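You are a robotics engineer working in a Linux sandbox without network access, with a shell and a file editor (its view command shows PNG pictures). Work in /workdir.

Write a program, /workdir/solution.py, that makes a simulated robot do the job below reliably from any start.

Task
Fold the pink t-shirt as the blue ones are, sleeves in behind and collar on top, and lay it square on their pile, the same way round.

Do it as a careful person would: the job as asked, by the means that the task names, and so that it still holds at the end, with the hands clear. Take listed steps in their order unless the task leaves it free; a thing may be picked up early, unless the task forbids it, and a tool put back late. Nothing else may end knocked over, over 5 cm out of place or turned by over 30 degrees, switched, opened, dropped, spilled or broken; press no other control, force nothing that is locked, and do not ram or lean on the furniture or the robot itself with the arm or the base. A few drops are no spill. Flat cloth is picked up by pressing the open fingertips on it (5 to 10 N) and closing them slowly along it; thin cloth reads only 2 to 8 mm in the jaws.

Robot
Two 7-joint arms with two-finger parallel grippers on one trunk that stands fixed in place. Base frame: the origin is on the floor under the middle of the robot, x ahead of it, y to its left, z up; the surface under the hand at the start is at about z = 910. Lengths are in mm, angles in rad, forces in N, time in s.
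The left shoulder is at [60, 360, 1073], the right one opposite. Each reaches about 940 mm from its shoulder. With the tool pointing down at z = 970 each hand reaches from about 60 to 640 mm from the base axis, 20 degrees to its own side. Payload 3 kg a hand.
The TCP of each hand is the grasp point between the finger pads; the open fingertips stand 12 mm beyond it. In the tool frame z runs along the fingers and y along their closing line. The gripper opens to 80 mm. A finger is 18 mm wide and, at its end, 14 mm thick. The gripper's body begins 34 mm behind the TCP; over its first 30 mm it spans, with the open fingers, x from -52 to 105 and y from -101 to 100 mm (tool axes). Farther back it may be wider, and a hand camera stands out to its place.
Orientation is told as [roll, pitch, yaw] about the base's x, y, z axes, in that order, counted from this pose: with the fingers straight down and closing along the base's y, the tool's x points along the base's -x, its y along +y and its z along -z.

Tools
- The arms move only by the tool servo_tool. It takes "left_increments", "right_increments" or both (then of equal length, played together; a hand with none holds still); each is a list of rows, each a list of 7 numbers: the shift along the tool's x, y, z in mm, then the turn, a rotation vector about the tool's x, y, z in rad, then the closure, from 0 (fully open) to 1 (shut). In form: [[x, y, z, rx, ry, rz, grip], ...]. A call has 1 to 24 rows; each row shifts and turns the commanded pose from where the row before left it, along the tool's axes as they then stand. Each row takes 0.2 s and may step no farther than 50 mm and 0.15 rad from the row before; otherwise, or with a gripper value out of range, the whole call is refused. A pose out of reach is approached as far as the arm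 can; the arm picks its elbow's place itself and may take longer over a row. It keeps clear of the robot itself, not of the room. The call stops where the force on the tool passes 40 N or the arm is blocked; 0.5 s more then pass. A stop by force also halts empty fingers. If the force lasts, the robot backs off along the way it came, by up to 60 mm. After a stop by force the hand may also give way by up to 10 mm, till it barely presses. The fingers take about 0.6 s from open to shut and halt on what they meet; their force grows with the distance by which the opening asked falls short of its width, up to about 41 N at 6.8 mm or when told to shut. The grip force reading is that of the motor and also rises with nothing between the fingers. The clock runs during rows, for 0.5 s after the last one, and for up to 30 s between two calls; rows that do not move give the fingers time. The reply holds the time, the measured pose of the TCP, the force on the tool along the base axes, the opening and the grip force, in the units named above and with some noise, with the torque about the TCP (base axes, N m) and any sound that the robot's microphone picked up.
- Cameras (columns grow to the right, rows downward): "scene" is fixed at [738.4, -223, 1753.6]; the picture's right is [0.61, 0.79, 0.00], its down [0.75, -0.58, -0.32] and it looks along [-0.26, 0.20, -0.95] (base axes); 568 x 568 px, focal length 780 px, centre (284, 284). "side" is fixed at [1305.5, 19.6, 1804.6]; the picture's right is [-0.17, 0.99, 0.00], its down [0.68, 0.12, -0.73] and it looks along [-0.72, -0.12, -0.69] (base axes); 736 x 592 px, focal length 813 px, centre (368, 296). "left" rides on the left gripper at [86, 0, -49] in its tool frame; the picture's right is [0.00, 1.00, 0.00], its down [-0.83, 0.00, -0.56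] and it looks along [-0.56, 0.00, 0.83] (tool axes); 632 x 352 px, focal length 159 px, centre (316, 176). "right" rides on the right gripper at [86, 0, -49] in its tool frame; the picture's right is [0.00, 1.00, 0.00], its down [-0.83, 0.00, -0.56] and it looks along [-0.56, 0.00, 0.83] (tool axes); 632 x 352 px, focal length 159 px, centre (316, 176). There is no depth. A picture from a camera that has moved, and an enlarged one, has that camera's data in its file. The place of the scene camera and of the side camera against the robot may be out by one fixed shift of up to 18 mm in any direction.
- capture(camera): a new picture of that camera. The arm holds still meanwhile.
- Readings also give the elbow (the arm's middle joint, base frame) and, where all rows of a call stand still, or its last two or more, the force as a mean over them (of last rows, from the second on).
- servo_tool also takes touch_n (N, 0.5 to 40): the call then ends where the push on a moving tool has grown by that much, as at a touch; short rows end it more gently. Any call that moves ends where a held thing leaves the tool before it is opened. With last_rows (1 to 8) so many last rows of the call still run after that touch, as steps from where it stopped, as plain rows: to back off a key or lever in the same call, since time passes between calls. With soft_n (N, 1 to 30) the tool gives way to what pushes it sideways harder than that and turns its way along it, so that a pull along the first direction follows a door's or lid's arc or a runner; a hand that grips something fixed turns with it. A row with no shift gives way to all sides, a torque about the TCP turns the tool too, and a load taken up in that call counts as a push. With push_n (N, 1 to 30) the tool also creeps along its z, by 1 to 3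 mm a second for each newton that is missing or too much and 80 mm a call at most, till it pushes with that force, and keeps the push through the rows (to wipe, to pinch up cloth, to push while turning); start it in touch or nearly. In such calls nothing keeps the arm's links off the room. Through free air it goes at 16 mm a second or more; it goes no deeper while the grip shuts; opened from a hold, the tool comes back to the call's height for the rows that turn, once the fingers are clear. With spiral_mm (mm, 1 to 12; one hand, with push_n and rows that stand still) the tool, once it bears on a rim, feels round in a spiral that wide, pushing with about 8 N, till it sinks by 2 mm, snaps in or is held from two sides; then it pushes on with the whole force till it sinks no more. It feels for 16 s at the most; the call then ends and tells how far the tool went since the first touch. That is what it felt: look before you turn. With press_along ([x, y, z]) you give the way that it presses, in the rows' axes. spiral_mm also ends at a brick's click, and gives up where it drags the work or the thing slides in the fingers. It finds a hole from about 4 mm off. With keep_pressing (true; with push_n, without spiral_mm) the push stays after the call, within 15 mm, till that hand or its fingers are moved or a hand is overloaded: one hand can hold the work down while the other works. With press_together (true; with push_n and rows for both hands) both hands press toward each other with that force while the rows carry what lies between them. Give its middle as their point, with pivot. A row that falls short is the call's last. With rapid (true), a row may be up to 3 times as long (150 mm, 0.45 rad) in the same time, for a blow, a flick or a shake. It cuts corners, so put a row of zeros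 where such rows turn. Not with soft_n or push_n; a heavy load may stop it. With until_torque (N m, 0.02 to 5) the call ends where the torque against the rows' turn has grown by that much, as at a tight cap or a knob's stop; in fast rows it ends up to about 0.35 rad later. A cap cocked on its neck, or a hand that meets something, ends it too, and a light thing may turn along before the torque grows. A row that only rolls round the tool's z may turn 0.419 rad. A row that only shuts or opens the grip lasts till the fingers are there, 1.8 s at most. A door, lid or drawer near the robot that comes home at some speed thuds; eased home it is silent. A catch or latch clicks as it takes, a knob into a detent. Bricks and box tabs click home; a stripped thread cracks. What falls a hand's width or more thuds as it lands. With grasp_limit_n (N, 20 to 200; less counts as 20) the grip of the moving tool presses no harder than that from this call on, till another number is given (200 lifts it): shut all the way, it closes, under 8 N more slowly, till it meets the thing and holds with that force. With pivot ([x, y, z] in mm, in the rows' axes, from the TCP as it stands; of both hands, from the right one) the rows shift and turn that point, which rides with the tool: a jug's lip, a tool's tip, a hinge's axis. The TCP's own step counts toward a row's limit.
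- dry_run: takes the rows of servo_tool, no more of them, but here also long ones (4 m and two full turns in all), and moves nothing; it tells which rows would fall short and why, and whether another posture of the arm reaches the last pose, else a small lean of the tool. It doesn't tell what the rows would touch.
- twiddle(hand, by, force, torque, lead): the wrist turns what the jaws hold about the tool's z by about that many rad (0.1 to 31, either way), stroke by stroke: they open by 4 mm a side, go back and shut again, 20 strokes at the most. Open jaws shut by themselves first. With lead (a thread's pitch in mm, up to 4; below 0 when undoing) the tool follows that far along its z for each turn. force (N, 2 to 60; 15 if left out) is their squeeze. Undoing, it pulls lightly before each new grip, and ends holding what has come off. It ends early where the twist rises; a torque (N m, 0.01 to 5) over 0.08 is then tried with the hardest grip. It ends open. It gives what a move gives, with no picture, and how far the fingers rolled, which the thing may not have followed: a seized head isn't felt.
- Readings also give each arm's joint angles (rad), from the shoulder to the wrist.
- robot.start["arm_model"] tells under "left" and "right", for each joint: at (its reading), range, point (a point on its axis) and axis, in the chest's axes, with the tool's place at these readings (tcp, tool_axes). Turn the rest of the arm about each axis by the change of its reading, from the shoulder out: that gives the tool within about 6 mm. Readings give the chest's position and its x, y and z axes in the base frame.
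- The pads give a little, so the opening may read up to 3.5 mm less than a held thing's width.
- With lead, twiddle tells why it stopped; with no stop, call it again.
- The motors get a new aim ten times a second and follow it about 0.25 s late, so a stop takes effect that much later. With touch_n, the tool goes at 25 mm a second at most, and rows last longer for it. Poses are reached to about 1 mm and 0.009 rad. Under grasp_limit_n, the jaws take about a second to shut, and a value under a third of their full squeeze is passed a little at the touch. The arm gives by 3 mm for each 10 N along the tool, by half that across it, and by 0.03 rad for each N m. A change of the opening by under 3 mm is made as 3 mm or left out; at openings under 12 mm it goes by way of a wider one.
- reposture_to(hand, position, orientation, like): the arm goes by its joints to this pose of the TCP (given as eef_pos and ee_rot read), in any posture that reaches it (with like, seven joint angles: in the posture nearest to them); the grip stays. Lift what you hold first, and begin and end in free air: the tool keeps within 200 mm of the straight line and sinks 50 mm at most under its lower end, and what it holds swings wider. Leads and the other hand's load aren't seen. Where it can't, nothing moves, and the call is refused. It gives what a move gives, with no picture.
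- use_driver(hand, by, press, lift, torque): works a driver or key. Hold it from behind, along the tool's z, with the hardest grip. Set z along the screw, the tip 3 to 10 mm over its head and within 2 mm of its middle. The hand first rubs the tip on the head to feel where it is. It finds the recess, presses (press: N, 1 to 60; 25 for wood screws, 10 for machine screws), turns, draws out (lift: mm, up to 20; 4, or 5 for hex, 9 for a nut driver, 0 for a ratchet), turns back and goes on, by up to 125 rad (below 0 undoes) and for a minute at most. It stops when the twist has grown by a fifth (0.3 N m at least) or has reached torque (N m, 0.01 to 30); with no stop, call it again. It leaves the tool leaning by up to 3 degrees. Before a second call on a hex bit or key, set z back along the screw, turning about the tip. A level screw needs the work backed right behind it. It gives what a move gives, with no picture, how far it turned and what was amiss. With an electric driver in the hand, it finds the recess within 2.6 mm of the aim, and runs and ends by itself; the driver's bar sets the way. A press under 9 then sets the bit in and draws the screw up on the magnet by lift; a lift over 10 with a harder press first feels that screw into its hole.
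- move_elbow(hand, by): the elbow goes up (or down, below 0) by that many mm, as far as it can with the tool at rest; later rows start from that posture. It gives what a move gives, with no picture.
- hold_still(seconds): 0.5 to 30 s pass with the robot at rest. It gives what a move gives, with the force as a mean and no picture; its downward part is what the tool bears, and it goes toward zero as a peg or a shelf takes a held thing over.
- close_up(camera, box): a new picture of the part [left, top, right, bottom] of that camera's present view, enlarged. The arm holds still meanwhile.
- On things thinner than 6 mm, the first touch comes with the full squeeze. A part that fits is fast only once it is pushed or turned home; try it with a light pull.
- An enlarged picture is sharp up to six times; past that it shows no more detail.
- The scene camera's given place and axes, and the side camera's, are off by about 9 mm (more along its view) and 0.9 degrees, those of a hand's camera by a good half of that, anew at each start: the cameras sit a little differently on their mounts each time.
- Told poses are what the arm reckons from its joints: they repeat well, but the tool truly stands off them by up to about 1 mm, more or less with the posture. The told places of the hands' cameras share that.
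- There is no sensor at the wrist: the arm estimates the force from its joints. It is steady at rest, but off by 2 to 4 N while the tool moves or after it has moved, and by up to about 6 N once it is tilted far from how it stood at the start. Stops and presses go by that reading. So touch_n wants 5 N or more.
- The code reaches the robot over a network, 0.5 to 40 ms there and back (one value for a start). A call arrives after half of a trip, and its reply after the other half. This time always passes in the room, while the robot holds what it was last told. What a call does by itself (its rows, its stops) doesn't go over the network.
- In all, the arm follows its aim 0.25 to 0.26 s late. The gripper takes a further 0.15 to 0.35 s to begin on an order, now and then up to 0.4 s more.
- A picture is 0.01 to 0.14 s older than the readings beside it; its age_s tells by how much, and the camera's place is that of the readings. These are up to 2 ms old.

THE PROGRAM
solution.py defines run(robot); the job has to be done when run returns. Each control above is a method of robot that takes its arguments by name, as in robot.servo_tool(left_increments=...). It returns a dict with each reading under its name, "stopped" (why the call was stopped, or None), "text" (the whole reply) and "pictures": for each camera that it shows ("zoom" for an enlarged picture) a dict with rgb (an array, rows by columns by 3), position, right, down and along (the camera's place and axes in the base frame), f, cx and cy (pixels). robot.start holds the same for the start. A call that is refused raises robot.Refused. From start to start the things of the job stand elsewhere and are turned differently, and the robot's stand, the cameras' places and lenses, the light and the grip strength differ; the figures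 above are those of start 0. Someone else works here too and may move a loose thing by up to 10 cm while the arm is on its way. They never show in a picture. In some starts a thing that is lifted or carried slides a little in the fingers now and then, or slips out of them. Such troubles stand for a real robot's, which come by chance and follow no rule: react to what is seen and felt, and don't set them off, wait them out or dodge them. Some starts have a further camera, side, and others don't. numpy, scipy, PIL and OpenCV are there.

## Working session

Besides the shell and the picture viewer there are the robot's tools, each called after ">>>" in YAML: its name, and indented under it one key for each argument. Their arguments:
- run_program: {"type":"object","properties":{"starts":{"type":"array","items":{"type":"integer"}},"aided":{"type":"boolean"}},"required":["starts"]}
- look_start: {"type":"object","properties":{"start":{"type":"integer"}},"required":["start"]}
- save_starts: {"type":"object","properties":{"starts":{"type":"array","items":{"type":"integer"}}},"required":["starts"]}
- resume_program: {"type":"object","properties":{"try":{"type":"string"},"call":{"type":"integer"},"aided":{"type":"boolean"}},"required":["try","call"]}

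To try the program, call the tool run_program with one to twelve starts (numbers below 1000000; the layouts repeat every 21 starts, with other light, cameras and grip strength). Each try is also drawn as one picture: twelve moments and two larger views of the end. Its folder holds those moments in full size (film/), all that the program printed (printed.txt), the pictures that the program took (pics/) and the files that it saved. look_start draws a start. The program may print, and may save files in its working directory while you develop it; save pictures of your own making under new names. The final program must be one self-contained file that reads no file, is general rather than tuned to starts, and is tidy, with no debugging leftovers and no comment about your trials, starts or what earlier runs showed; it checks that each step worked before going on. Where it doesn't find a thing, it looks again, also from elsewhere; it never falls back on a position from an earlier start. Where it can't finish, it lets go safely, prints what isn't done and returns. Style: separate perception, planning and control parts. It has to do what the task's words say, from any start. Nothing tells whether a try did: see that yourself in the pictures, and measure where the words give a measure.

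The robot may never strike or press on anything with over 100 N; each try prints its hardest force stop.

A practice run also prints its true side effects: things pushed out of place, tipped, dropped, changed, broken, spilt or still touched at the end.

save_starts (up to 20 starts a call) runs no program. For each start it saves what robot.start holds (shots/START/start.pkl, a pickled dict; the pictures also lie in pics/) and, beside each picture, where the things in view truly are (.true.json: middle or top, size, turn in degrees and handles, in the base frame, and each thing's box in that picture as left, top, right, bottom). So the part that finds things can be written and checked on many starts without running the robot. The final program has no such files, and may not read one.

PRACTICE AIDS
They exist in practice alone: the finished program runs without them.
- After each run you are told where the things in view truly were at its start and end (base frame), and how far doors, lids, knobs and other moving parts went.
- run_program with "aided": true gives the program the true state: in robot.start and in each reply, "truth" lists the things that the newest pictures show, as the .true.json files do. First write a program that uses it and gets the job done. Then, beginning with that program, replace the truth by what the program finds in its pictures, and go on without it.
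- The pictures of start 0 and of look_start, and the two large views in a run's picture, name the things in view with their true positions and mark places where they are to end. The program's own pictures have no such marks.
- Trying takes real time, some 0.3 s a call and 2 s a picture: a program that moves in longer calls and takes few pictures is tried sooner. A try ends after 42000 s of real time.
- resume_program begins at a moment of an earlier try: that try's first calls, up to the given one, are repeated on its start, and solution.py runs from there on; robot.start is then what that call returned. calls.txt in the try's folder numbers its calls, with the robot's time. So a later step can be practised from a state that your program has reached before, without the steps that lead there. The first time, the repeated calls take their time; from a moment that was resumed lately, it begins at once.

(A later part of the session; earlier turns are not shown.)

```bash
cd /workdir && cat src/4_job.py
```

```text
# --------------------------------------------------------------------- job

ATTEMPTS = 3
SPREADING_STEPS = 24
SLEEVE_FIRST, SIDE_FLING = False, True


class Job:
    def __init__(self, robot):
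        self.arms = Arms(robot)
        self.table = NOMINAL_TABLE
        self.table_colours = self.pile = self.pile_top = self.room = self.place = None
        self.shirt_at = np.array([600.0, -100.0])
        self.collar_tip = None  # known while the shirt is folded; it is the one place with no other layers under it

    def run(self):
        self.survey_room()
        for attempt in range(1, ATTEMPTS + 1):
            try:
                cloth, frame = self.fold_sides(*self.spread())
                frame = self.fold_in_half(cloth, frame)
                self.put_on_pile(frame)
                return self.check_result()
            except Setback as reason:
                if attempt == ATTEMPTS:
                    raise
                print(f"Starting over: {reason}.")
                self.let_go()

    # Looking

    def survey_room(self):
        """Calibrate the hand cameras on the table's pattern, and find the pile and the free room."""
        pictures = [Picture(hand, self.arms.robot.start["pictures"][hand], np.zeros(6)) for hand in HANDS]
        for x, y, z, side, tilt in ((520, 275, 1180, np.pi / 2, 0.2), (470, 240, 1150, 0.3, 0.1), (480, 210, 1300, 0, 0.5)):
            self.arms.move({hand: Pose(np.array([x, y * SIDE[hand] - 60.0, z]), tool(side * SIDE[hand], tilt))
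                            for hand in HANDS}, step=90)
            pictures += [self.arms.picture(hand) for hand in HANDS]
        self.arms.mounts, self.table = calibrate(pictures)
        self.table_colours = {picture.hand: table_colour(picture) for picture in pictures[-2:]}
        self.pile_top = (pile_height(pictures, self.table) or self.table + 34) + 8
        self.look_at_pile()
        cardboard = np.any([cardboard_pixels(top_view([picture], self.table)) for picture in pictures[:2] + pictures[-2:]], 0)
        self.room = Room(find_table_edge(top_view(pictures[-1:], self.table), self.pile), self.pile, cardboard)
        self.place = self.room.work_place()

    def look(self, hand, point, pixels, z):
        """A sharp top view of the cloth of one colour, taken from above it, or None if none is seen."""
        for _ in range(2):
            self.arms.move({hand: plan_lookout(hand, point, self.table + 470), OTHER[hand]: parking(OTHER[hand])}, step=90)
            wide = self.arms.picture(hand)
            cloth = find_cloth(top_view([wide], z), pixels)
            if cloth is None:
                return None
            point = cloth.centre
            if distance(plan_lookout(hand, point, self.table + 470).position, self.arms.pose(hand).position) < 70:
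                break
        size, tile = np.array(wide.rgb.shape[1::-1]), np.array([158, 88])
        seen = wide.project(cloth.outline, z)
        low, high = np.clip(seen.min(0) - 8, 0, size - tile), np.clip(seen.max(0) + 8 - tile, 0, size - tile)
        counts = np.ceil(np.maximum(high - low, 0) / (tile - 6)).astype(int) + 1
        starts = [np.linspace(low[k], high[k], counts[k]).astype(int) for k in (0, 1)]
        tiles = [self.arms.picture(hand, (*corner, *(corner + tile))) for corner in itertools.product(*starts)]
        return top_view([wide] + tiles, z)

    def look_at_pile(self):
        expected = [self.pile.frame.origin] if self.pile else []
        for point in expected + [(500, 200), (600, 0), (600, 400)]:
            view = self.look("left", point, blue_pixels, self.pile_top - 13)
            pile = None if view is None else find_pile(view)
            if pile and 150 < pile.width < 230 and 190 < pile.length < 270:
                return self.note_pile(pile)
        raise GiveUp("the pile of blue t-shirts was not found")

    def note_pile(self, pile):
        self.pile = pile
        if self.room:
            self.room = Room(self.room.edge, pile, self.room.cardboard)
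            self.place = self.room.work_place()

    def look_at_shirt(self, thickness=5.0):
        z = thickness + (self.pile_top if self.pile.beyond(self.shirt_at) < 0 else self.table)
        for point in (self.shirt_at, (600, -100), (600, -450), (550, 250)):
            hand = "left" if point[1] > 60 else "right"
            view = self.look(hand, point, pink_pixels, z)
            cloth = None if view is None else find_cloth(view, pink_pixels)
            if cloth:
                self.shirt_at = cloth.centre
                return cloth
        raise GiveUp("the pink t-shirt was not found")

    # Taking and letting go

    def glance(self, hand, z):
        return top_view([self.arms.picture(hand)], z, self.table_colours[hand])

    def take(self, cloth, pinches, opening=48, drift=(0.0, 0.0)):
        self.arms.hover(pinches, opening)
        for hand, pinch in pinches.items():
            if not cloth.is_still_at(pinch.position[:2], self.glance(hand, pinch.position[2] - FINGERTIP + 5)):
                raise Setback("the pink t-shirt is not where it was seen")
        self.arms.pinch(pinches, drift)

    def let_go(self):
        """Put down whatever is still held, back where it was taken or drawn out over the work place, and open the hands."""
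        pinched = self.arms.pinched
        holding = [hand for hand in pinched if self.arms.holds(hand)]
        try:
            if len(holding) == 1 and not is_near(self.arms.pose(holding[0]), pinched[holding[0]]):
                self.draw_out(holding[0])
            elif holding:
                for rise in (70, 8):
                    self.arms.move({hand: Pose(pose.position + rise * UP, pose.axes) for hand, pose in pinched.items()}, step=30)
        except Setback as reason:
            print(f"Letting go where the hands are: {reason}.")
        self.arms.release([hand for hand in HANDS if self.arms.holds(hand) or self.arms.pose(hand).position[2] < self.table + 70])

    # Spreading

    def drag(self, cloth, hand, pinch, goal):
        self.take(cloth, {hand: pinch}, 52)
        start, way = pinch.position[:2], unit((goal.position - pinch.position)[:2])
        self.arms.carry({hand: [Pose(at_height(start + 20 * way, self.table + 40)),
                                Pose(at_height(goal.position, self.table + 40), goal.axes),
                                Pose(at_height(goal.position, self.table + 20))]})
        self.arms.release([hand])
        self.shirt_at = self.shirt_at + (goal.position - pinch.position)[:2] / 2

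    def pull_open(self, cloth, corners):
        for corner in corners:
            pull = plan_pull(cloth, corner, self.room, self.table)
            if pull:
                self.drag(cloth, *pull)
                return "pull"
        return self.hang(cloth, corners)

    def hang(self, cloth, corners):
        """Hang the shirt by the first of these corners that can be pinched, so that folds fall open, and lay it out."""
        for corner in [*corners, *range(0, len(cloth.outline), 40)]:
            outward = cloth.outward(corner, 20)
            spot = cloth.point(corner) - 8 * outward
            on_pile = self.pile.beyond(spot) < 12
            if not (on_pile or self.room.is_free(spot)):
                continue
            for hand, camera in itertools.product(("right", "left"), (self.place.heading + np.pi, None)):
                pinch = plan_pinch(hand, spot, angle_of(outward), self.pile_top if on_pile else self.table, camera)
                if pinch:
                    self.take(cloth, {hand: pinch}, 46)
                    self.draw_out(hand)
                    self.arms.release([hand])
                    return "hang"
        raise GiveUp("the pink t-shirt is out of reach")

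    def draw_out(self, hand):
        now, route = self.arms.pose(hand), plan_draw(hand, self.place, self.table)
        self.shirt_at, self.collar_tip = self.place.at(170), None
        self.arms.move({hand: reaching_out(hand, now.position + 30 * UP, now.axes), OTHER[hand]: parking(OTHER[hand])})
        self.arms.carry({hand: [reaching_out(hand, at_height(now.position, route[0].position[2]), route[0].axes), *route]})

    def take_edge(self, cloth, holds, closings, insets):
        """Pinch the outline at two indices, one with each hand. If one cannot be had, move the shirt and return None."""
        order = sorted((0, 1), key=lambda k: -cloth.point(holds[k])[1])
        line = angle_of(cloth.point(holds[order[0]]) - cloth.point(holds[order[1]]))
        pinches = {}
        for hand, k in zip(HANDS, order):
            spot = cloth.point(holds[k]) + insets[k]
            outside = line if hand == "left" else line + np.pi
            pinches[hand] = plan_pinch(hand, spot, closings[k], self.table, camera=outside, lean=-0.08)
            if pinches[hand] is None or not self.room.is_free(spot):
                fetch = plan_fetch(cloth, holds[k], hand, self.room, self.table)
                if fetch:
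                    self.drag(cloth, *fetch)
                else:
                    self.hang(cloth, rank_corners(cloth))
                return None
        self.take(cloth, pinches)
        return pinches

    def lift(self, carry, toward, along, z):
        first = {hand: Pose(self.arms.pose(hand).position + at_height(30 * toward, 80)) for hand in HANDS}
        self.arms.carry({hand: [first[hand], *route] for hand, route in carry.through((along, z)).items()})

    def lay_from_shoulders(self, cloth, holds):
        """Fling the shirt away from the robot and draw its shoulders back to the near end of the work place."""
        frame = find_collar(cloth)[0]
        inward = frame.axes[0]
        pinches = self.take_edge(cloth, holds, [frame.heading] * 2, [12 * inward] * 2)
        if pinches is None:
            return "fetch"
        carry, z = Carry(pinches, self.place), self.table
        self.shirt_at = self.place.at(170)
        self.lift(carry, inward, 110, z + 490)
        self.arms.carry(carry.through((370, z + 490), (372, z + 450), (340, z + 340), (270, z + 220), (190, z + 120)), step=140)
        self.arms.carry(carry.through((75, z + 50), (15, z + 22)))
        self.arms.release(HANDS)
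        return "shoulders"

    def lay_from_corners(self, cloth, holds, name, fling):
        """Hang the shirt from two corners and draw them, gently or with a fling, to the far end of the work place."""
        across = unit(cloth.point(holds[1]) - cloth.point(holds[0]))
        inward = left_of(across)
        insets = [14 * inward + 14 * across, 14 * inward - 14 * across]
        pinches = self.take_edge(cloth, holds, [angle_of(inset) for inset in insets], insets)
        if pinches is None:
            return "fetch"
        width = distance(*(pinch.position for pinch in pinches.values()))
        carry, z = Carry(pinches, self.place, width + 10), self.table
        self.shirt_at = self.place.at(200)
        self.lift(carry, inward, 270, z + 490)
        if fling:
            self.arms.carry(carry.through((20, z + 490), (40, z + 360), (110, z + 240), (190, z + 140)), step=140)
        else:
            self.arms.carry(carry.through((-80, z + 480)))
            self.arms.carry(carry.through((-40, z + 430), (80, z + 300), (200, z + 180)), step=75)
        self.arms.carry(Carry(pinches, self.place, width).through((330, z + 60), (388, z + 22)))
        self.arms.release(HANDS)
        return name

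    def spread(self):
        """Work on the shirt until it lies flat on its face. Gives it and its frame."""
        done = []
        for _ in range(SPREADING_STEPS):
            cloth = self.look_at_shirt()
            fit = ShirtFit(cloth)
            if fit.is_flat and cloth.flower() is None and self.room.suits(fit.frame):
                return cloth, fit.frame
            step, holds = plan_spreading(cloth, done, self.room, self.place)
            if self.collar_tip is not None and cloth.area < OPEN_AREA:
                step, holds = "hang", [cloth.nearest(self.collar_tip)]
            try:
                if step == "pull":
                    done.append(self.pull_open(cloth, holds))
                elif step == "hang":
                    done.append(self.hang(cloth, holds))
                elif step == "shoulders":
                    done.append(self.lay_from_shoulders(cloth, holds))
                else:
                    done.append(self.lay_from_corners(cloth, holds, step, SIDE_FLING if step == "side" else done.count("hem") % 2))
            except Setback as reason:
                print(f"Looking again: {reason}.")
                self.let_go()
        raise GiveUp("the pink t-shirt could not be spread out")

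    # Folding

    def flip_edge(self, cloth, frame, side, edge, fold, pull):
        """Pinch a side at a point of its outline and turn it over the fold line, pulling it toward the collar."""
        outward, bite, opening = SIDE[side] * frame.axes[1], 36, 44
        spot, anchor = edge - (bite - opening / 2) * outward, edge - bite * outward
        flap = max(SIDE[side] * frame.local(anchor)[1] - fold - 4, 10)
        goal = anchor - (2 * flap - 4) * outward - pull * frame.axes[0]
        choice = plan_side_pinch(side, spot, angle_of(outward), self.table, goal - 30 * outward)
        if choice is None:
            raise Setback("a side of the shirt is out of reach")
        hand, pinch = choice
        self.take(cloth, {hand: pinch}, opening, -(opening / 2 - 2) * outward)
        arc = plan_arc(self.arms.pose(hand).position, at_height(goal, self.table + 30), max(0.5 * flap, 22))
        self.arms.carry({hand: [Pose(point) for point in arc]}, step=30)
        self.arms.release([hand], -40 * outward)

    def brush_in(self, frame, side, edge):
        """Roll a bulge in with the open fingertips, held just above the table."""
        along, across = frame.local(edge)
        start, end = frame.at(along, across + 22 * SIDE[side]), frame.at(along, 55 * SIDE[side])
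        choice = plan_side_pinch(side, start, frame.heading, self.table, end)
        if choice:
            hand, pose = choice
            self.arms.hover({hand: pose}, 50)
            z = pose.position[2] + BRUSH_HEIGHT
            self.arms.move({hand: [Pose(at_height(point, z + rise)) for point, rise in ((start, 0), (end, 4), (end, 70))]}, step=15)

    def fold_sides(self, cloth, frame):
        """Fold each side in at the hem, then its sleeve, and brush in what still bulges."""
        brushed = []
        for _ in range(7):
            self.collar_tip = frame.at(-NECK_TIP, -50)
            steps = [(side, *step) for side in HANDS for step in [plan_side_fold(cloth, frame, side)] if step]
            folds = [step for step in steps if step[1] != "bulge"]
            steps = folds or [step for step in steps if brushed.count(step[0]) < 2]
            if not steps:
                break
            try:
                for side, part, edge in steps:
                    if part == "bulge":
                        brushed.append(side)
                        self.brush_in(frame, side, edge)
                    else:
                        self.flip_edge(cloth, frame, side, edge, *((HEM_FOLD, 0) if part == "hem" else (SLEEVE_FOLD, SLEEVE_PULL)))
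            except Setback as reason:
                print(f"Looking again: {reason}.")
                self.let_go()
            cloth = self.look_at_shirt()
            frame = follow_collar(cloth, frame)
            if frame is None:
                raise Setback("the shirt was dragged out of shape")
        if not is_strip(cloth, frame):
            raise Setback("the sides do not lie straight")
        return cloth, frame

    def pinch_far_end(self, cloth, frame, roll):
        """Pinch the end away from the collar with both hands, near its corners."""
        outward, bite, opening = frame.axes[0], 40, 50
        end = end_offsets(cloth, frame, [0.0])[1][0]
        edges = edge_offsets(cloth, frame, [end - 40, end - 25])
        left, right = edges["left"].mean(), edges["right"].mean()
        half_gap = np.clip((left + right) / 2 - 16, 69, 77)
        across = np.clip((left - right) / 2, -10, 10) + half_gap * np.array([1, -1])
        rims = end_offsets(cloth, frame, across * 0.85)[1]
        spots = {hand: frame.at(rim - bite + opening / 2, place) for hand, rim, place in zip(HANDS, rims, across)}
        pinches = plan_close_pinches(spots, frame.heading, self.table, roll) if np.isfinite(rims).all() else None
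        if pinches is None:
            raise Setback("the end of the shirt cannot be pinched")
        self.take(cloth, pinches, opening, -(opening / 2 - 3) * outward)
        return pinches

    def fold_in_half(self, cloth, frame):
        """Bring the hem up to the shoulders. Gives the frame along the middle of the packet."""
        for _ in range(3):
            try:
                pinches = self.pinch_far_end(cloth, frame, 0.1)
                frame = align_to_sides(cloth, frame, 60, 380)
                collar = frame.local(cloth.outline)[:, 0].min()
                goals = Carry(pinches, frame).through((collar + HEM_LANDING, self.table + 40))
                self.arms.carry({hand: plan_swing(hand, self.arms.pose(hand), goals[hand][0], 115) for hand in HANDS}, step=30)
                self.arms.release(HANDS, -35 * frame.axes[0])
                self.shirt_at = frame.at(110)
                return frame
            except Setback as reason:
                print(f"Looking again: {reason}.")
                self.let_go()
            cloth = self.look_at_shirt()
            frame = follow_collar(cloth, frame)
            if frame is None:
                break
            cloth, frame = self.fold_sides(cloth, frame)
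        raise Setback("the shirt could not be folded in half")

    def take_packet(self, frame):
        """Check the half-folded shirt and pinch its fold. Gives the pinches, its frame and the length it will have."""
        for attempt in range(3):
            cloth = self.look_at_shirt(12)
            packet = measure_packet(cloth, frame.heading)
            if not is_foldable(cloth, packet):
                raise Setback("the hem does not lie square on the shoulders")
            turn = wrap(packet.frame.heading - frame.heading)
            middle = Frame(packet.frame.origin, frame.heading + (turn if abs(turn) > 0.1 else 0))
            try:
                pinches = self.pinch_far_end(cloth, middle, 0.0)
                self.arms.carry(Carry(pinches, middle).through((packet.length / 2 - 60, self.table + 90)), step=25)
                return pinches, middle, packet.length + FOLD_CREEP
            except Setback as reason:
                print(f"Looking again: {reason}.")
                self.let_go()
        raise Setback("the folded shirt could not be picked up")

    def put_on_pile(self, frame):
        """Hang the packet from its fold and lay it collar first, which turns its front to the top."""
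        self.look_at_pile()
        pinches, frame, length = self.take_packet(frame)
        hanging = self.pile_top + length - 22
        self.arms.carry(Carry(pinches, frame).through((-40, self.table + length - 25), (-60, hanging + 25)), step=25)
        for _ in range(3):
            aim = Frame(self.pile.frame.at(1, -3), self.pile.frame.heading - 0.03)
            carry = Carry(pinches, aim, tilts=PILE_TILTS)
            self.arms.carry(carry.through((length / 2 + 15, hanging + 20)), step=30)
            moved = moved_pile(self.glance("right", self.pile_top - 8), self.pile)
            if moved is None:
                break
            self.note_pile(moved)
        self.shirt_at, self.collar_tip = self.pile.frame.origin, self.pile.frame.at(length / 2 + 25, -50)
        self.arms.carry(carry.through((length / 2 + 3, hanging), (FOLD_FLOP - length / 2, self.pile_top + 32)), step=20)
        self.arms.release(HANDS, -30 * self.pile.frame.axes[0])

    def check_result(self):
        faults = packet_faults(self.look_at_shirt(14), self.pile)
        if faults:
            raise Setback("the shirt lies on the pile, but " + " and ".join(faults))

    def stand_clear(self):
        self.let_go()
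        self.arms.move({hand: parking(hand) for hand in HANDS})


def run(robot):
    job = Job(robot)
    try:
        job.run()
        print("The pink t-shirt is folded and lies on the pile.")
    except (GiveUp, Setback) as reason:
        print(f"Not done: {reason}.")
    try:
        job.stand_clear()
    except Setback as reason:
        print(f"The hands could not be moved clear: {reason}.")
```

```bash
cd /workdir && cat dev/hook.py dev/var.py && ls dev && ls | head -80
```

```text
# ---- development hook (not part of the final program)
import pickle as _pk, time as _tm, sys as _sy, traceback as _tb
_LOG = open('log.txt', 'w'); _T0 = _tm.time(); _S = dict(n=0, k=0, truth=None)
def log(*a): _LOG.write(' '.join(map(str, a)) + '\n'); _LOG.flush()
def _slip(f, kw):
    spec = _S.get('slip')
    fr = _sy._getframe(1); names = []
    while fr: names.append(fr.f_code.co_name); fr = fr.f_back
    if not spec or spec[0] not in names or 'carry' not in names or 'drag' in names: return f(**kw)
    _S['hits'] = _S.get('hits', 0) + 1
    if _S['hits'] != spec[1]: return f(**kw)
    hand = spec[2] if spec[2] + '_increments' in kw else OTHER[spec[2]]
    f(**{k: v[:max(1, int(len(v) * spec[3]))] if k.endswith('increments') else v for k, v in kw.items()})
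    f(**{hand + '_increments': [[0] * 6 + [0.4]] * 5}); rep = dict(f(**{hand + '_increments': [[0] * 6 + [1.0]] * 4}))
    rep['stopped'] = 'INJECTED slip'; return rep
class _Spy:
    def __init__(s, r): s._r = r; s.start = r.start; s.Refused = r.Refused; _S['truth'] = r.start.get('truth')
    def __getattr__(s, name):
        f = getattr(s._r, name)
        def call(**kw):
            rep = _slip(f, kw) if name == 'servo_tool' else f(**kw); _S['n'] += 1
            if rep.get('truth'): _S['truth'] = rep['truth']
            if name not in ('capture', 'close_up'):
                fr = _sy._getframe(1); names = []
                while fr: names.append(fr.f_code.co_name); fr = fr.f_back
                tag = '/'.join([x for x in names if x not in ('follow', 'move', 'run', '_run', 'wrapped', '<module>', 'main')][:2][::-1])
                extra = [l for l in rep['text'].split('\n') if not l.startswith(('t:', 'left_', 'right_', 'chest', 'left joints', 'right joints'))]
                log(f"{_S['n']}[{tag}] t={rep['t']:.1f} w={_tm.time()-_T0:.0f} {rep['stopped'] or ''}", *[f"|{h[0]} {np.int_(np.round(rep[h+'_eef_pos'])).tolist()} F{np.int_(np.round(rep[h+'_wrist_force'])).tolist()} {rep[h+'_width']}" for h in HANDS], extra or '')
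            return rep
        return call
def _wrap(cls, name, after):
    f = getattr(cls, name)
    def wrapped(self, *a, **k):
        r = f(self, *a, **k); after(self, r, a); return r
    setattr(cls, name, wrapped)
def _seen(job, cloth, a):
    _S['k'] += 1; k = _S['k']
    cv2.imwrite(f'top_{k:02d}.png', np.clip(cloth.view[..., ::-1], 0, 255).astype('u1'))
    _pk.dump(dict(truth=_S['truth'], pile=(job.pile.frame.origin, job.pile.frame.heading, job.pile.length, job.pile.width, job.pile.flower), place=(job.place.origin, job.place.heading), call=_S['n'], table=job.table, top=job.pile_top, mounts=job.arms.mounts), open(f'top_{k:02d}.pkl', 'wb'))
    fit = ShirtFit(cloth)
    if _tm.time() - _T0 > _S.get('cap', 1e9): raise GiveUp('wall cap')
    t = [t for t in _S['truth'] or [] if 'pink' in t['name']]
    log(f'LOOK {k} call {_S["n"]} area {cloth.area:.0f} collar {bool(find_collar(cloth))} hem {bool(find_hem(cloth))} flat {bool(fit.is_flat)}', {n: int(v) for n, v in fit.misses.items()}, fit.sleeve_reach, *[(x['lies_open'], x['top_z']) for x in t])
def snap(job):
    _S['s'] = _S.get('s', 0) + 1
    for cam in ('left', 'right', 'side' if 'side' in job.arms.robot.start['pictures'] else 'scene'):
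        cv2.imwrite(f"snap{_S['s']}_{cam[0]}.png", job.arms.robot.capture(camera=cam)['pictures'][cam]['rgb'][..., ::-1])
_wrap(Job, 'look_at_shirt', _seen)
_wrap(Job, 'survey_room', lambda j, r, a: log('ROOM', j.table, j.pile_top, j.pile, 'edge', j.room.edge, 'place', j.place))
def _still(self, point, view, _f=Cloth.is_still_at):
    near = point + np.array(list(itertools.product(range(-48, 49, 4), repeat=2))); depth = sample(self.depth, near)
    pink = sample(pink_pixels(view).astype(np.uint8), near) > 0.5; ok = _f(self, point, view)
    log('STILL', ok, round(pink[depth > 8].mean(), 2), round(pink[depth < -20].mean(), 2) if (depth < -20).any() else None)
    if not ok: cv2.imwrite(f'still_{_S["n"]}.png', np.clip(view[..., ::-1], 0, 255).astype('u1'))
    return ok
Cloth.is_still_at = _still
def _moved(view, pile, _f=moved_pile):
    seen = find_pile(view); r = _f(view, pile); cv2.imwrite(f'pile_{_S["n"]}.png', np.clip(view[..., ::-1], 0, 255).astype('u1'))
    log('PILE', seen and (pile.frame.local(seen.frame.world(seen.flower)) - pile.flower).round(1), seen and round(seen.frame.heading - pile.frame.heading, 3), r); return r
moved_pile = _moved
def print(*a): log('SETBACK', *a)
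_wrap(Job, 'take_packet', lambda j, r, a: log('LENGTH', r[2]))
_wrap(Job, 'put_on_pile', lambda j, r, a: snap(j))
def _check(self, _f=Job.check_result):
    try: _f(self); log('RESULT good')
    except Setback as e: log('RESULT', e); _S['redo'] = False; raise
    if _S.get('redo'): _S['redo'] = False; raise Setback('FORCED')
Job.check_result = _check
def _plan(*a, _f=plan_spreading):
    r = _f(*a); log('STEP', r[0]); return r
plan_spreading = _plan
_real_run = run
def run(robot):
    if 'variant' in globals(): variant(robot)
    try: _real_run(_Spy(robot))
    except Exception: log(_tb.format_exc()); raise
def variant(robot):
    t = robot.start['truth']
    key = [int([x for x in t if n in x['name']][0]['centre'][0]) for n in ('pink', 'blue')]
    L = [[701, 497], [603, 429], [658, 424], [691, 461], [570, 501], [677, 435], [613, 480], [701, 471], [681, 542], [566, 426], [571, 457], [667, 407], [700, 468], [621, 516], [678, 418], [668, 454], [662, 464], [610, 458], [717, 536], [626, 458]]
    k = min(range(20), key=lambda i: abs(L[i][0] - key[0]) + abs(L[i][1] - key[1]))
    V = {0: dict(), 2: dict(SLEEVE_FIRST=True), 3: dict(SIDE_FLING=False), 5: dict(), 6: dict(SLEEVE_FIRST=True), 9: dict(SIDE_FLING=False, SLEEVE_FIRST=True),
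         15: dict(), 16: dict(SIDE_FLING=False), 10: dict(), 11: dict(SLEEVE_FIRST=True), 7: dict(), 13: dict(SLEEVE_FIRST=True)}
    SLIP = {10: ('lay_from_shoulders', 2, 'right', 0.5), 11: ('lay_from_corners', 1, 'left', 0.8), 7: ('fold_in_half', 1, 'right', 0.4), 13: ('put_on_pile', 3, 'left', 0.4)}
    globals().update(V.get(k, {})); _S.update(slip=SLIP.get(k), redo=k not in SLIP, cap=6900)
    log('VARIANT', k, V.get(k), SLIP.get(k))
chk.py
e1.py
e2.py
e3.py
e4.py
e5.py
e6.py
e7.py
e8.py
e9.py
end.py
fin.py
first.py
fr.py
geo.py
hook.py
kin.py
lib0.py
lib1.py
lib2.py
mock.py
mont.py
probe.py
seq.py
sum.sh
t1.py
t2.py
t3.py
t4.py
t5.py
tops.py
var.py
why.sh
__pycache__
build.sh
dev
pics
runs
shots
solution.py
src
src_017
src_018
start0
tmp
```

```bash
cd /workdir && cat dev/mock.py dev/t4.py dev/t5.py dev/sum.sh dev/fin.py dev/why.sh dev/end.py dev/fr.py dev/seq.py; nproc
```

```text
"""Kinematic stand-in: replays stored top views to catch coding errors. mock.py RUN look,look,... [TUNE overrides]"""
import sys,pickle,os,re
src=''.join(open(f'/workdir/src/{n}').read() for n in sorted(os.listdir('/workdir/src')) if n[0].isdigit())
exec(src)
def top_view(*a): return np.zeros(MAP_SHAPE+(3,),'f4')
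Cloth.is_still_at=lambda *a:True
def log(*a): pass
class Fake:
    class Refused(Exception): pass
    def __init__(s):
        s.P={'left':np.array([430.,340,1250]),'right':np.array([430.,-520,1250])}; s.R={h:tool(SIDE[h]*np.pi/2) for h in HANDS}; s.w={h:80. for h in HANDS}; s.start=s.state(); s.rows=0; s.bad=set()
    def state(s):
        d={'stopped':None,'text':'','t':0}
        for h in HANDS:
            d[h+'_eef_pos']=s.P[h].copy(); d[h+'_ee_rot']=Rotation.from_matrix(s.R[h]@np.diag([-1.,1,-1])).as_euler('xyz'); d[h+'_width']=s.w[h]; d[h+'_wrist_force']=np.zeros(3)
        return d
    def hold_still(s,seconds): return s.state()
    def servo_tool(s,left_increments=None,right_increments=None,rapid=False,**k):
        assert not(left_increments and right_increments) or len(left_increments)==len(right_increments)
        for h,rows in(('left',left_increments),('right',right_increments)):
            for r in rows or []:
                assert len(rows)<=24 and np.linalg.norm(r[:3])<=50*(3 if rapid else 1) and np.linalg.norm(r[3:6])<=.15*(3 if rapid else 1) and 0<=r[6]<=1,r
                s.P[h]=s.P[h]+s.R[h]@r[:3]; s.R[h]=s.R[h]@rotation(r[3:6]); s.w[h]=max(3,80*(1-r[6]))
                if not in_reach(h,s.P[h],s.R[h]): s.bad.add((h,tuple(np.int_(s.P[h]/50)*50),int(posture(h,s.P[h],s.R[h])[0])))
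            if rows and 'push_n' in k: s.P[h][2]=926
        s.rows+=len(left_increments or right_increments)
        if VERBOSE: print(sys._getframe(3).f_code.co_name,sys._getframe(4).f_code.co_name,*[f'{h[0]} {np.int_(s.P[h])} z{s.R[h][:,2].round(2)}' for h in HANDS])
        return s.state()
VERBOSE=os.environ.get('V')
def setup(run,looks):
    job=Job(Fake()); d=pickle.load(open(f'/workdir/runs/{run}/top_{looks[0]:02d}.pkl','rb')); it=iter(looks)
    def survey():
        job.table,job.pile_top=d['table'],d['top']; job.table_colours=dict(left=0,right=0); job.pile=Packet(Frame(*d['pile'][:2]),*d['pile'][2:4],np.array([-48.,0])); job.arms.picture=lambda h:None; job.place=Frame(*d['place'])
        job.room=Room(Frame(np.array([job.pile.corners()[:,0].min()-10,0]),0.),job.pile,np.zeros(MAP_SHAPE,bool))
    job.survey_room=survey; job.look_at_pile=lambda:None
    job.look_at_shirt=lambda z=None:find_cloth(cv2.imread(f'/workdir/runs/{run}/top_{next(it):02d}.png')[...,::-1].astype('f4'),pink_pixels)
    return job
if __name__=='__main__':
    for o in sys.argv[3:] or ['']:
        if o: globals().update(eval(f'dict({o})'))
        job=setup(sys.argv[1],list(map(int,sys.argv[2].split(','))))
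        try: job.run(); job.stand_clear()
        except (GiveUp,Setback,StopIteration) as e: print('ended',repr(e))
        print(o,'rows',job.arms.robot.rows,'out of reach',sorted(job.arms.robot.bad)[:4])
"""plans for stored looks: step chosen, reach problems"""
import sys; sys.argv=sys.argv[:1]+sys.argv[1:]
exec(open('dev/mock.py').read().split("if __name__")[0])
import glob
for a in sys.argv[1:]:
    run,ks=a.split(':'); 
    for k in eval(ks):
        job=setup(run,[k]); job.survey_room(); c=job.look_at_shirt(); out=[]
        for done in([],['hang']):
            step,holds=plan_spreading(c,done,job.room,job.place); job.arms.robot.bad.clear()
            try:
                r={'pull':job.pull_open,'hang':job.hang,'shoulders':job.lay_from_shoulders}.get(step,lambda c,h:job.lay_from_corners(c,h,step,True))(c,holds)
            except (Setback,GiveUp) as e: r=repr(e)
            out.append((step,r,[(b[0],tuple(map(int,b[1])),b[2]) for b in sorted(job.arms.robot.bad)[:2]]))
            break
        print(run[-7:],k,*out)
exec(open('dev/mock.py').read().split("if __name__")[0])
from first import after_lay
import glob
for d in sorted(glob.glob('runs/018_start*')):
    k=int(after_lay(d)[0][-6:-4])
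    job=setup(d[5:],[k]); job.survey_room(); c=job.look_at_shirt(); job.pile_top=914
    tip=job.pile.frame.at(117+25,-50); job.arms.hover_=job.arms.hover; P={}
    def take(cloth,p,*a,_t=job.take): P.update(p); _t(cloth,p,*a)
    job.take=take
    job.hang(c,[c.nearest(tip)])
    print(d[-7:],job.pile.is_under(c),[(h,job.pile.frame.local(p.position[:2]).round(),round(camera_side(p.axes),2),p.axes[:,2].round(2)) for h,p in P.items()],[(b[0],tuple(map(int,b[1])),b[2]) for b in sorted(job.arms.robot.bad)[:3]])
#!/bin/bash
# sum.sh RUN : look number + step, setbacks
for d in $(ls -d runs/$1_start* | sort -V); do echo "${d#runs/*_start}: $(grep -E "^LOOK|^SETBACK|^STEP|^RESULT|^STILL False|^Trace" $d/log.txt | sed -E 's/^SETBACK (Looking again|Starting over|Not done): (a move was stopped: )?(the )?/SETBACK /' | awk '/^LOOK/{printf " %s",$2} /^STEP/{printf "%s",substr($2,1,2)} /^STILL/{printf "(moved)"} /^Trace/{printf "CRASH"} /^RESULT/{printf "<%s>",substr($0,8,70)} /^SETBACK/{printf "[%s]", substr($0,9,22)}')"; done
"""fin.py RUN..: final packet measures (pile frame moved as the truth says)"""
import sys,pickle,glob
from first import after_lay
exec(''.join(open(f'src/{n}.py').read() for n in('0_head','1_perception')))
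for run in sys.argv[1:]:
  for d,f in [(d,f) for d in sorted(glob.glob(f'runs/{run}_start*'),key=lambda d:int(d.split('start')[1])) for f in after_lay(d)]:
    p=pickle.load(open(f[:-4]+'.pkl','rb')); P=Packet(Frame(*p['pile'][:2]),*p['pile'][2:4],np.array(p['pile'][4]) if len(p['pile'])>4 else np.array([-48.,0]))
    c=find_cloth(cv2.imread(f)[...,::-1].astype('f4'),pink_pixels)
    if c is None: continue
    k=measure_packet(c,P.frame.heading); b=[t for t in p['truth'] or [] if 'blue' in t['name']]
    T=Frame(np.array(b[0]['centre'][:2]),np.radians(b[0]['yaw']+90)) if b else P.frame
    if not np.isfinite(k.width): print(d,'inf'); continue
    top=[t['top_z'] for t in p['truth'] or [] if 'pink' in t['name']]
    print(d[5:].replace('_start','s'),f'{k.length:.0f}x{k.width:.0f} off',T.local(k.frame.origin).round().astype(int),f'{np.degrees(k.frame.heading-T.heading):.0f}deg pile',P.frame.local(T.origin).round().astype(int),f'out {k.beyond(c.outline).max():.0f} fill {c.area/k.length/k.width:.2f} fl',None if k.flower is None else (k.flower-[k.length/2,0]).round().astype(int),f'cr {creased_share(c,k):.3f}',*top,[x[:12] for x in packet_faults(c,P)])
#!/bin/bash
# why.sh DIR N : the call before each of the first N setbacks
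grep -B1 -E "^SETBACK (Looking again|Starting over: a|Not done: a|Letting)" runs/$1/log.txt | grep -E "^[0-9]" | grep -v "${3:-XXX}" | head -$2 | sed -E "s/stopped in (row [0-9]+ \([a-z]+) hand\): the force on the tool passed its limit at ([0-9]+ N)[^|]*/STOP \1 \2 /; s/ t=[0-9.]+ w=[0-9]+//; s/hand out of reach, approached as far as the arm can//g; s/ \(1 is at the shoulder\)//g; s/'stops so far[^']*',?//" | cut -c1-330
"""end.py RUN COLS SCALE [starts]: last top view in the pile's frame (collar up), with the pile's true box"""
import sys,pickle,glob,re
from first import after_lay
exec(''.join(open(f'src/{n}.py').read() for n in('0_head','1_perception')))
run,cols,sc=sys.argv[1],int(sys.argv[2]),float(sys.argv[3]); o=[]
ds=[f'runs/{run}_start{s}' for s in sys.argv[4:]] or sorted(glob.glob(f'runs/{run}_start*'),key=lambda d:int(d.split('start')[1]))
for d,f in [(d,f) for d in ds for f in after_lay(d)]:
    p=pickle.load(open(f[:-4]+'.pkl','rb')); F=Frame(*p['pile'][:2])
    U,V=np.meshgrid(np.arange(150,-150,-sc),np.arange(170,-160,-sc)); P=to_pixels(F.world(np.dstack([V,U]))).astype('f4')
    w=cv2.remap(cv2.imread(f),P[...,0],P[...,1],1); px=lambda v,u:(int((150-u)/sc),int((170-v)/sc))
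    for a in(1,-1):
        for b in(1,-1):
            x,y=px(114.5*a,94.5*b); cv2.line(w,(x,y),(x+15*b,y),(0,255,0),1); cv2.line(w,(x,y),(x,y+15*a),(0,255,0),1)
    t=[t for t in p['truth'] or [] if 'pink' in t['name']]
    if t:
        for nm,q in zip('HHSSN',t[0].get('own_corners',t[0].get('corners'))+[t[0]['neck']]): cv2.putText(w,f'{nm}',px(*F.local(q[:2])),0,.35,(0,255,255))
    cv2.putText(w,d[5:].replace('_start','s')+(f" top {t[0]['top_z']:.0f}" if t else ''),(2,12),0,.45,(0,255,255)); o.append(w)
o+=[o[0]*0]*(-len(o)%cols); cv2.imwrite('tmp/a.png',np.vstack([np.hstack(o[k:k+cols]) for k in range(0,len(o),cols)]))
"""fr.py COLS SCALE run:flatK:k,k,k ... views in the frame of the flat shirt of view flatK"""
import sys,pickle,re
exec(''.join(open(f'src/{n}.py').read() for n in('0_head','1_perception')))
import os; HW=int(os.environ.get("HW",260))
def load(r,k): return cv2.imread(f'runs/{r}/top_{k:02d}.png')
def frame_of(r,k):
    c=find_cloth(load(r,k)[...,::-1].astype('f4'),pink_pixels); return ShirtFit(c).frame
def flat_index(r): return [int(l.split()[1]) for l in open(f'runs/{r}/log.txt') if l.startswith('LOOK') and 'flat True' in l][0]
if __name__=='__main__':
    cols,sc=int(sys.argv[1]),float(sys.argv[2]); o=[]
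    for a in sys.argv[3:]:
        r,ks=a.split(':'); r=r.replace('s','_start'); k0=flat_index(r); F=frame_of(r,k0)
        pts=[(int(l.split('[')[0]),np.array(eval(m)[:2],float),l.split('[')[1].split(']')[0]) for l in open(f'runs/{r}/log.txt') if re.match(r'\d+\[.*(pinch|carry)',l) for m,w in re.findall(r'\|[lr] (\[[^]]*\]) F\[[^]]*\] ([\d.]+)',l) if float(w)<25]
        for d in map(int,ks.split(',')):
            k=k0+d; U,V=np.meshgrid(np.arange(HW,-HW,-sc),np.arange(460,-50,-sc)); im=load(r,k)
            if im is None: o.append(np.zeros(U.shape+(3,),'u1')); continue
            P=to_pixels(F.world(np.dstack([V,U]))).astype('f4'); w=cv2.remap(cv2.GaussianBlur(im,(0,0),.4*sc),P[...,0],P[...,1],1); px=lambda v,u:(int((HW-u)/sc),int((460-v)/sc))
            for u in(-93,93): cv2.line(w,px(460,u),px(-50,u),(0,200,0),1)
            for v in(0,223,417): cv2.line(w,px(v,HW),px(v,HW-30),(0,200,0),1); cv2.line(w,px(v,-HW),px(v,30-HW),(0,200,0),1)
            c1=pickle.load(open(f'runs/{r}/top_{k:02d}.pkl','rb'))['call']; c0=pickle.load(open(f'runs/{r}/top_{k-1:02d}.pkl','rb'))['call']
            for n,p,tag in pts:
                if c0<n<c1 and d>0: cv2.circle(w,px(*F.local(p)),3,(0,255,255) if 'pinch' in tag else (255,255,0),-1)
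            cv2.putText(w,f'{a.split(":")[0]}+{d}',(2,12),0,.45,(0,255,255)); o.append(w)
    o+=[o[0]*0]*(-len(o)%cols); cv2.imwrite('tmp/a.png',np.vstack([np.hstack(o[k:k+cols]) for k in range(0,len(o),cols)]))
"""seq.py W COLS SIZE files...  (crops of top views around the pink cloth, heading-up optional)"""
import sys,cv2,numpy as np,pickle,glob
def crop(f,size):
    im=cv2.imread(f); a=im.astype(int); m=((a[...,2]-a[...,1]>35)&(a[...,0]>a[...,1]+5)).astype('u1')
    n,l,st,c=cv2.connectedComponentsWithStats(m); k=1+np.argmax(st[1:,4]) if n>1 else 0
    cx,cy=st[k,0]+st[k,2]//2,st[k,1]+st[k,3]//2
    try:
        for t in pickle.load(open(f[:-4]+'.pkl','rb'))['truth'] or []:
            if 'pink' in t['name']:
                for nm,q in zip(['H','H','S','S','N'],t['own_corners']+[t['neck']]):
                    u=(int(600-q[1]),int(1150-q[0])); cv2.circle(im,u,3,(0,255,0),-1); cv2.putText(im,nm,u,0,.6,(0,255,255))
    except FileNotFoundError: pass
    return cv2.getRectSubPix(im,(size,size),(float(cx),float(cy)))
if __name__=='__main__':
    w,cols,size=map(int,sys.argv[1:4]); ims=[]
    for f in sys.argv[4:]:
        im=cv2.resize(crop(f,size),(w,w),interpolation=cv2.INTER_AREA) if f!='-' else np.zeros((w,w,3),'u1')
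        cv2.putText(im,f.replace('runs/','').replace('top_','').replace('start','s')[:-4],(2,12),0,.42,(0,255,255),1); ims.append(im)
    ims+=[ims[0]*0]*(-len(ims)%cols)
    cv2.imwrite('tmp/a.png',np.vstack([np.hstack(ims[k:k+cols]) for k in range(0,len(ims),cols)]))
2
```

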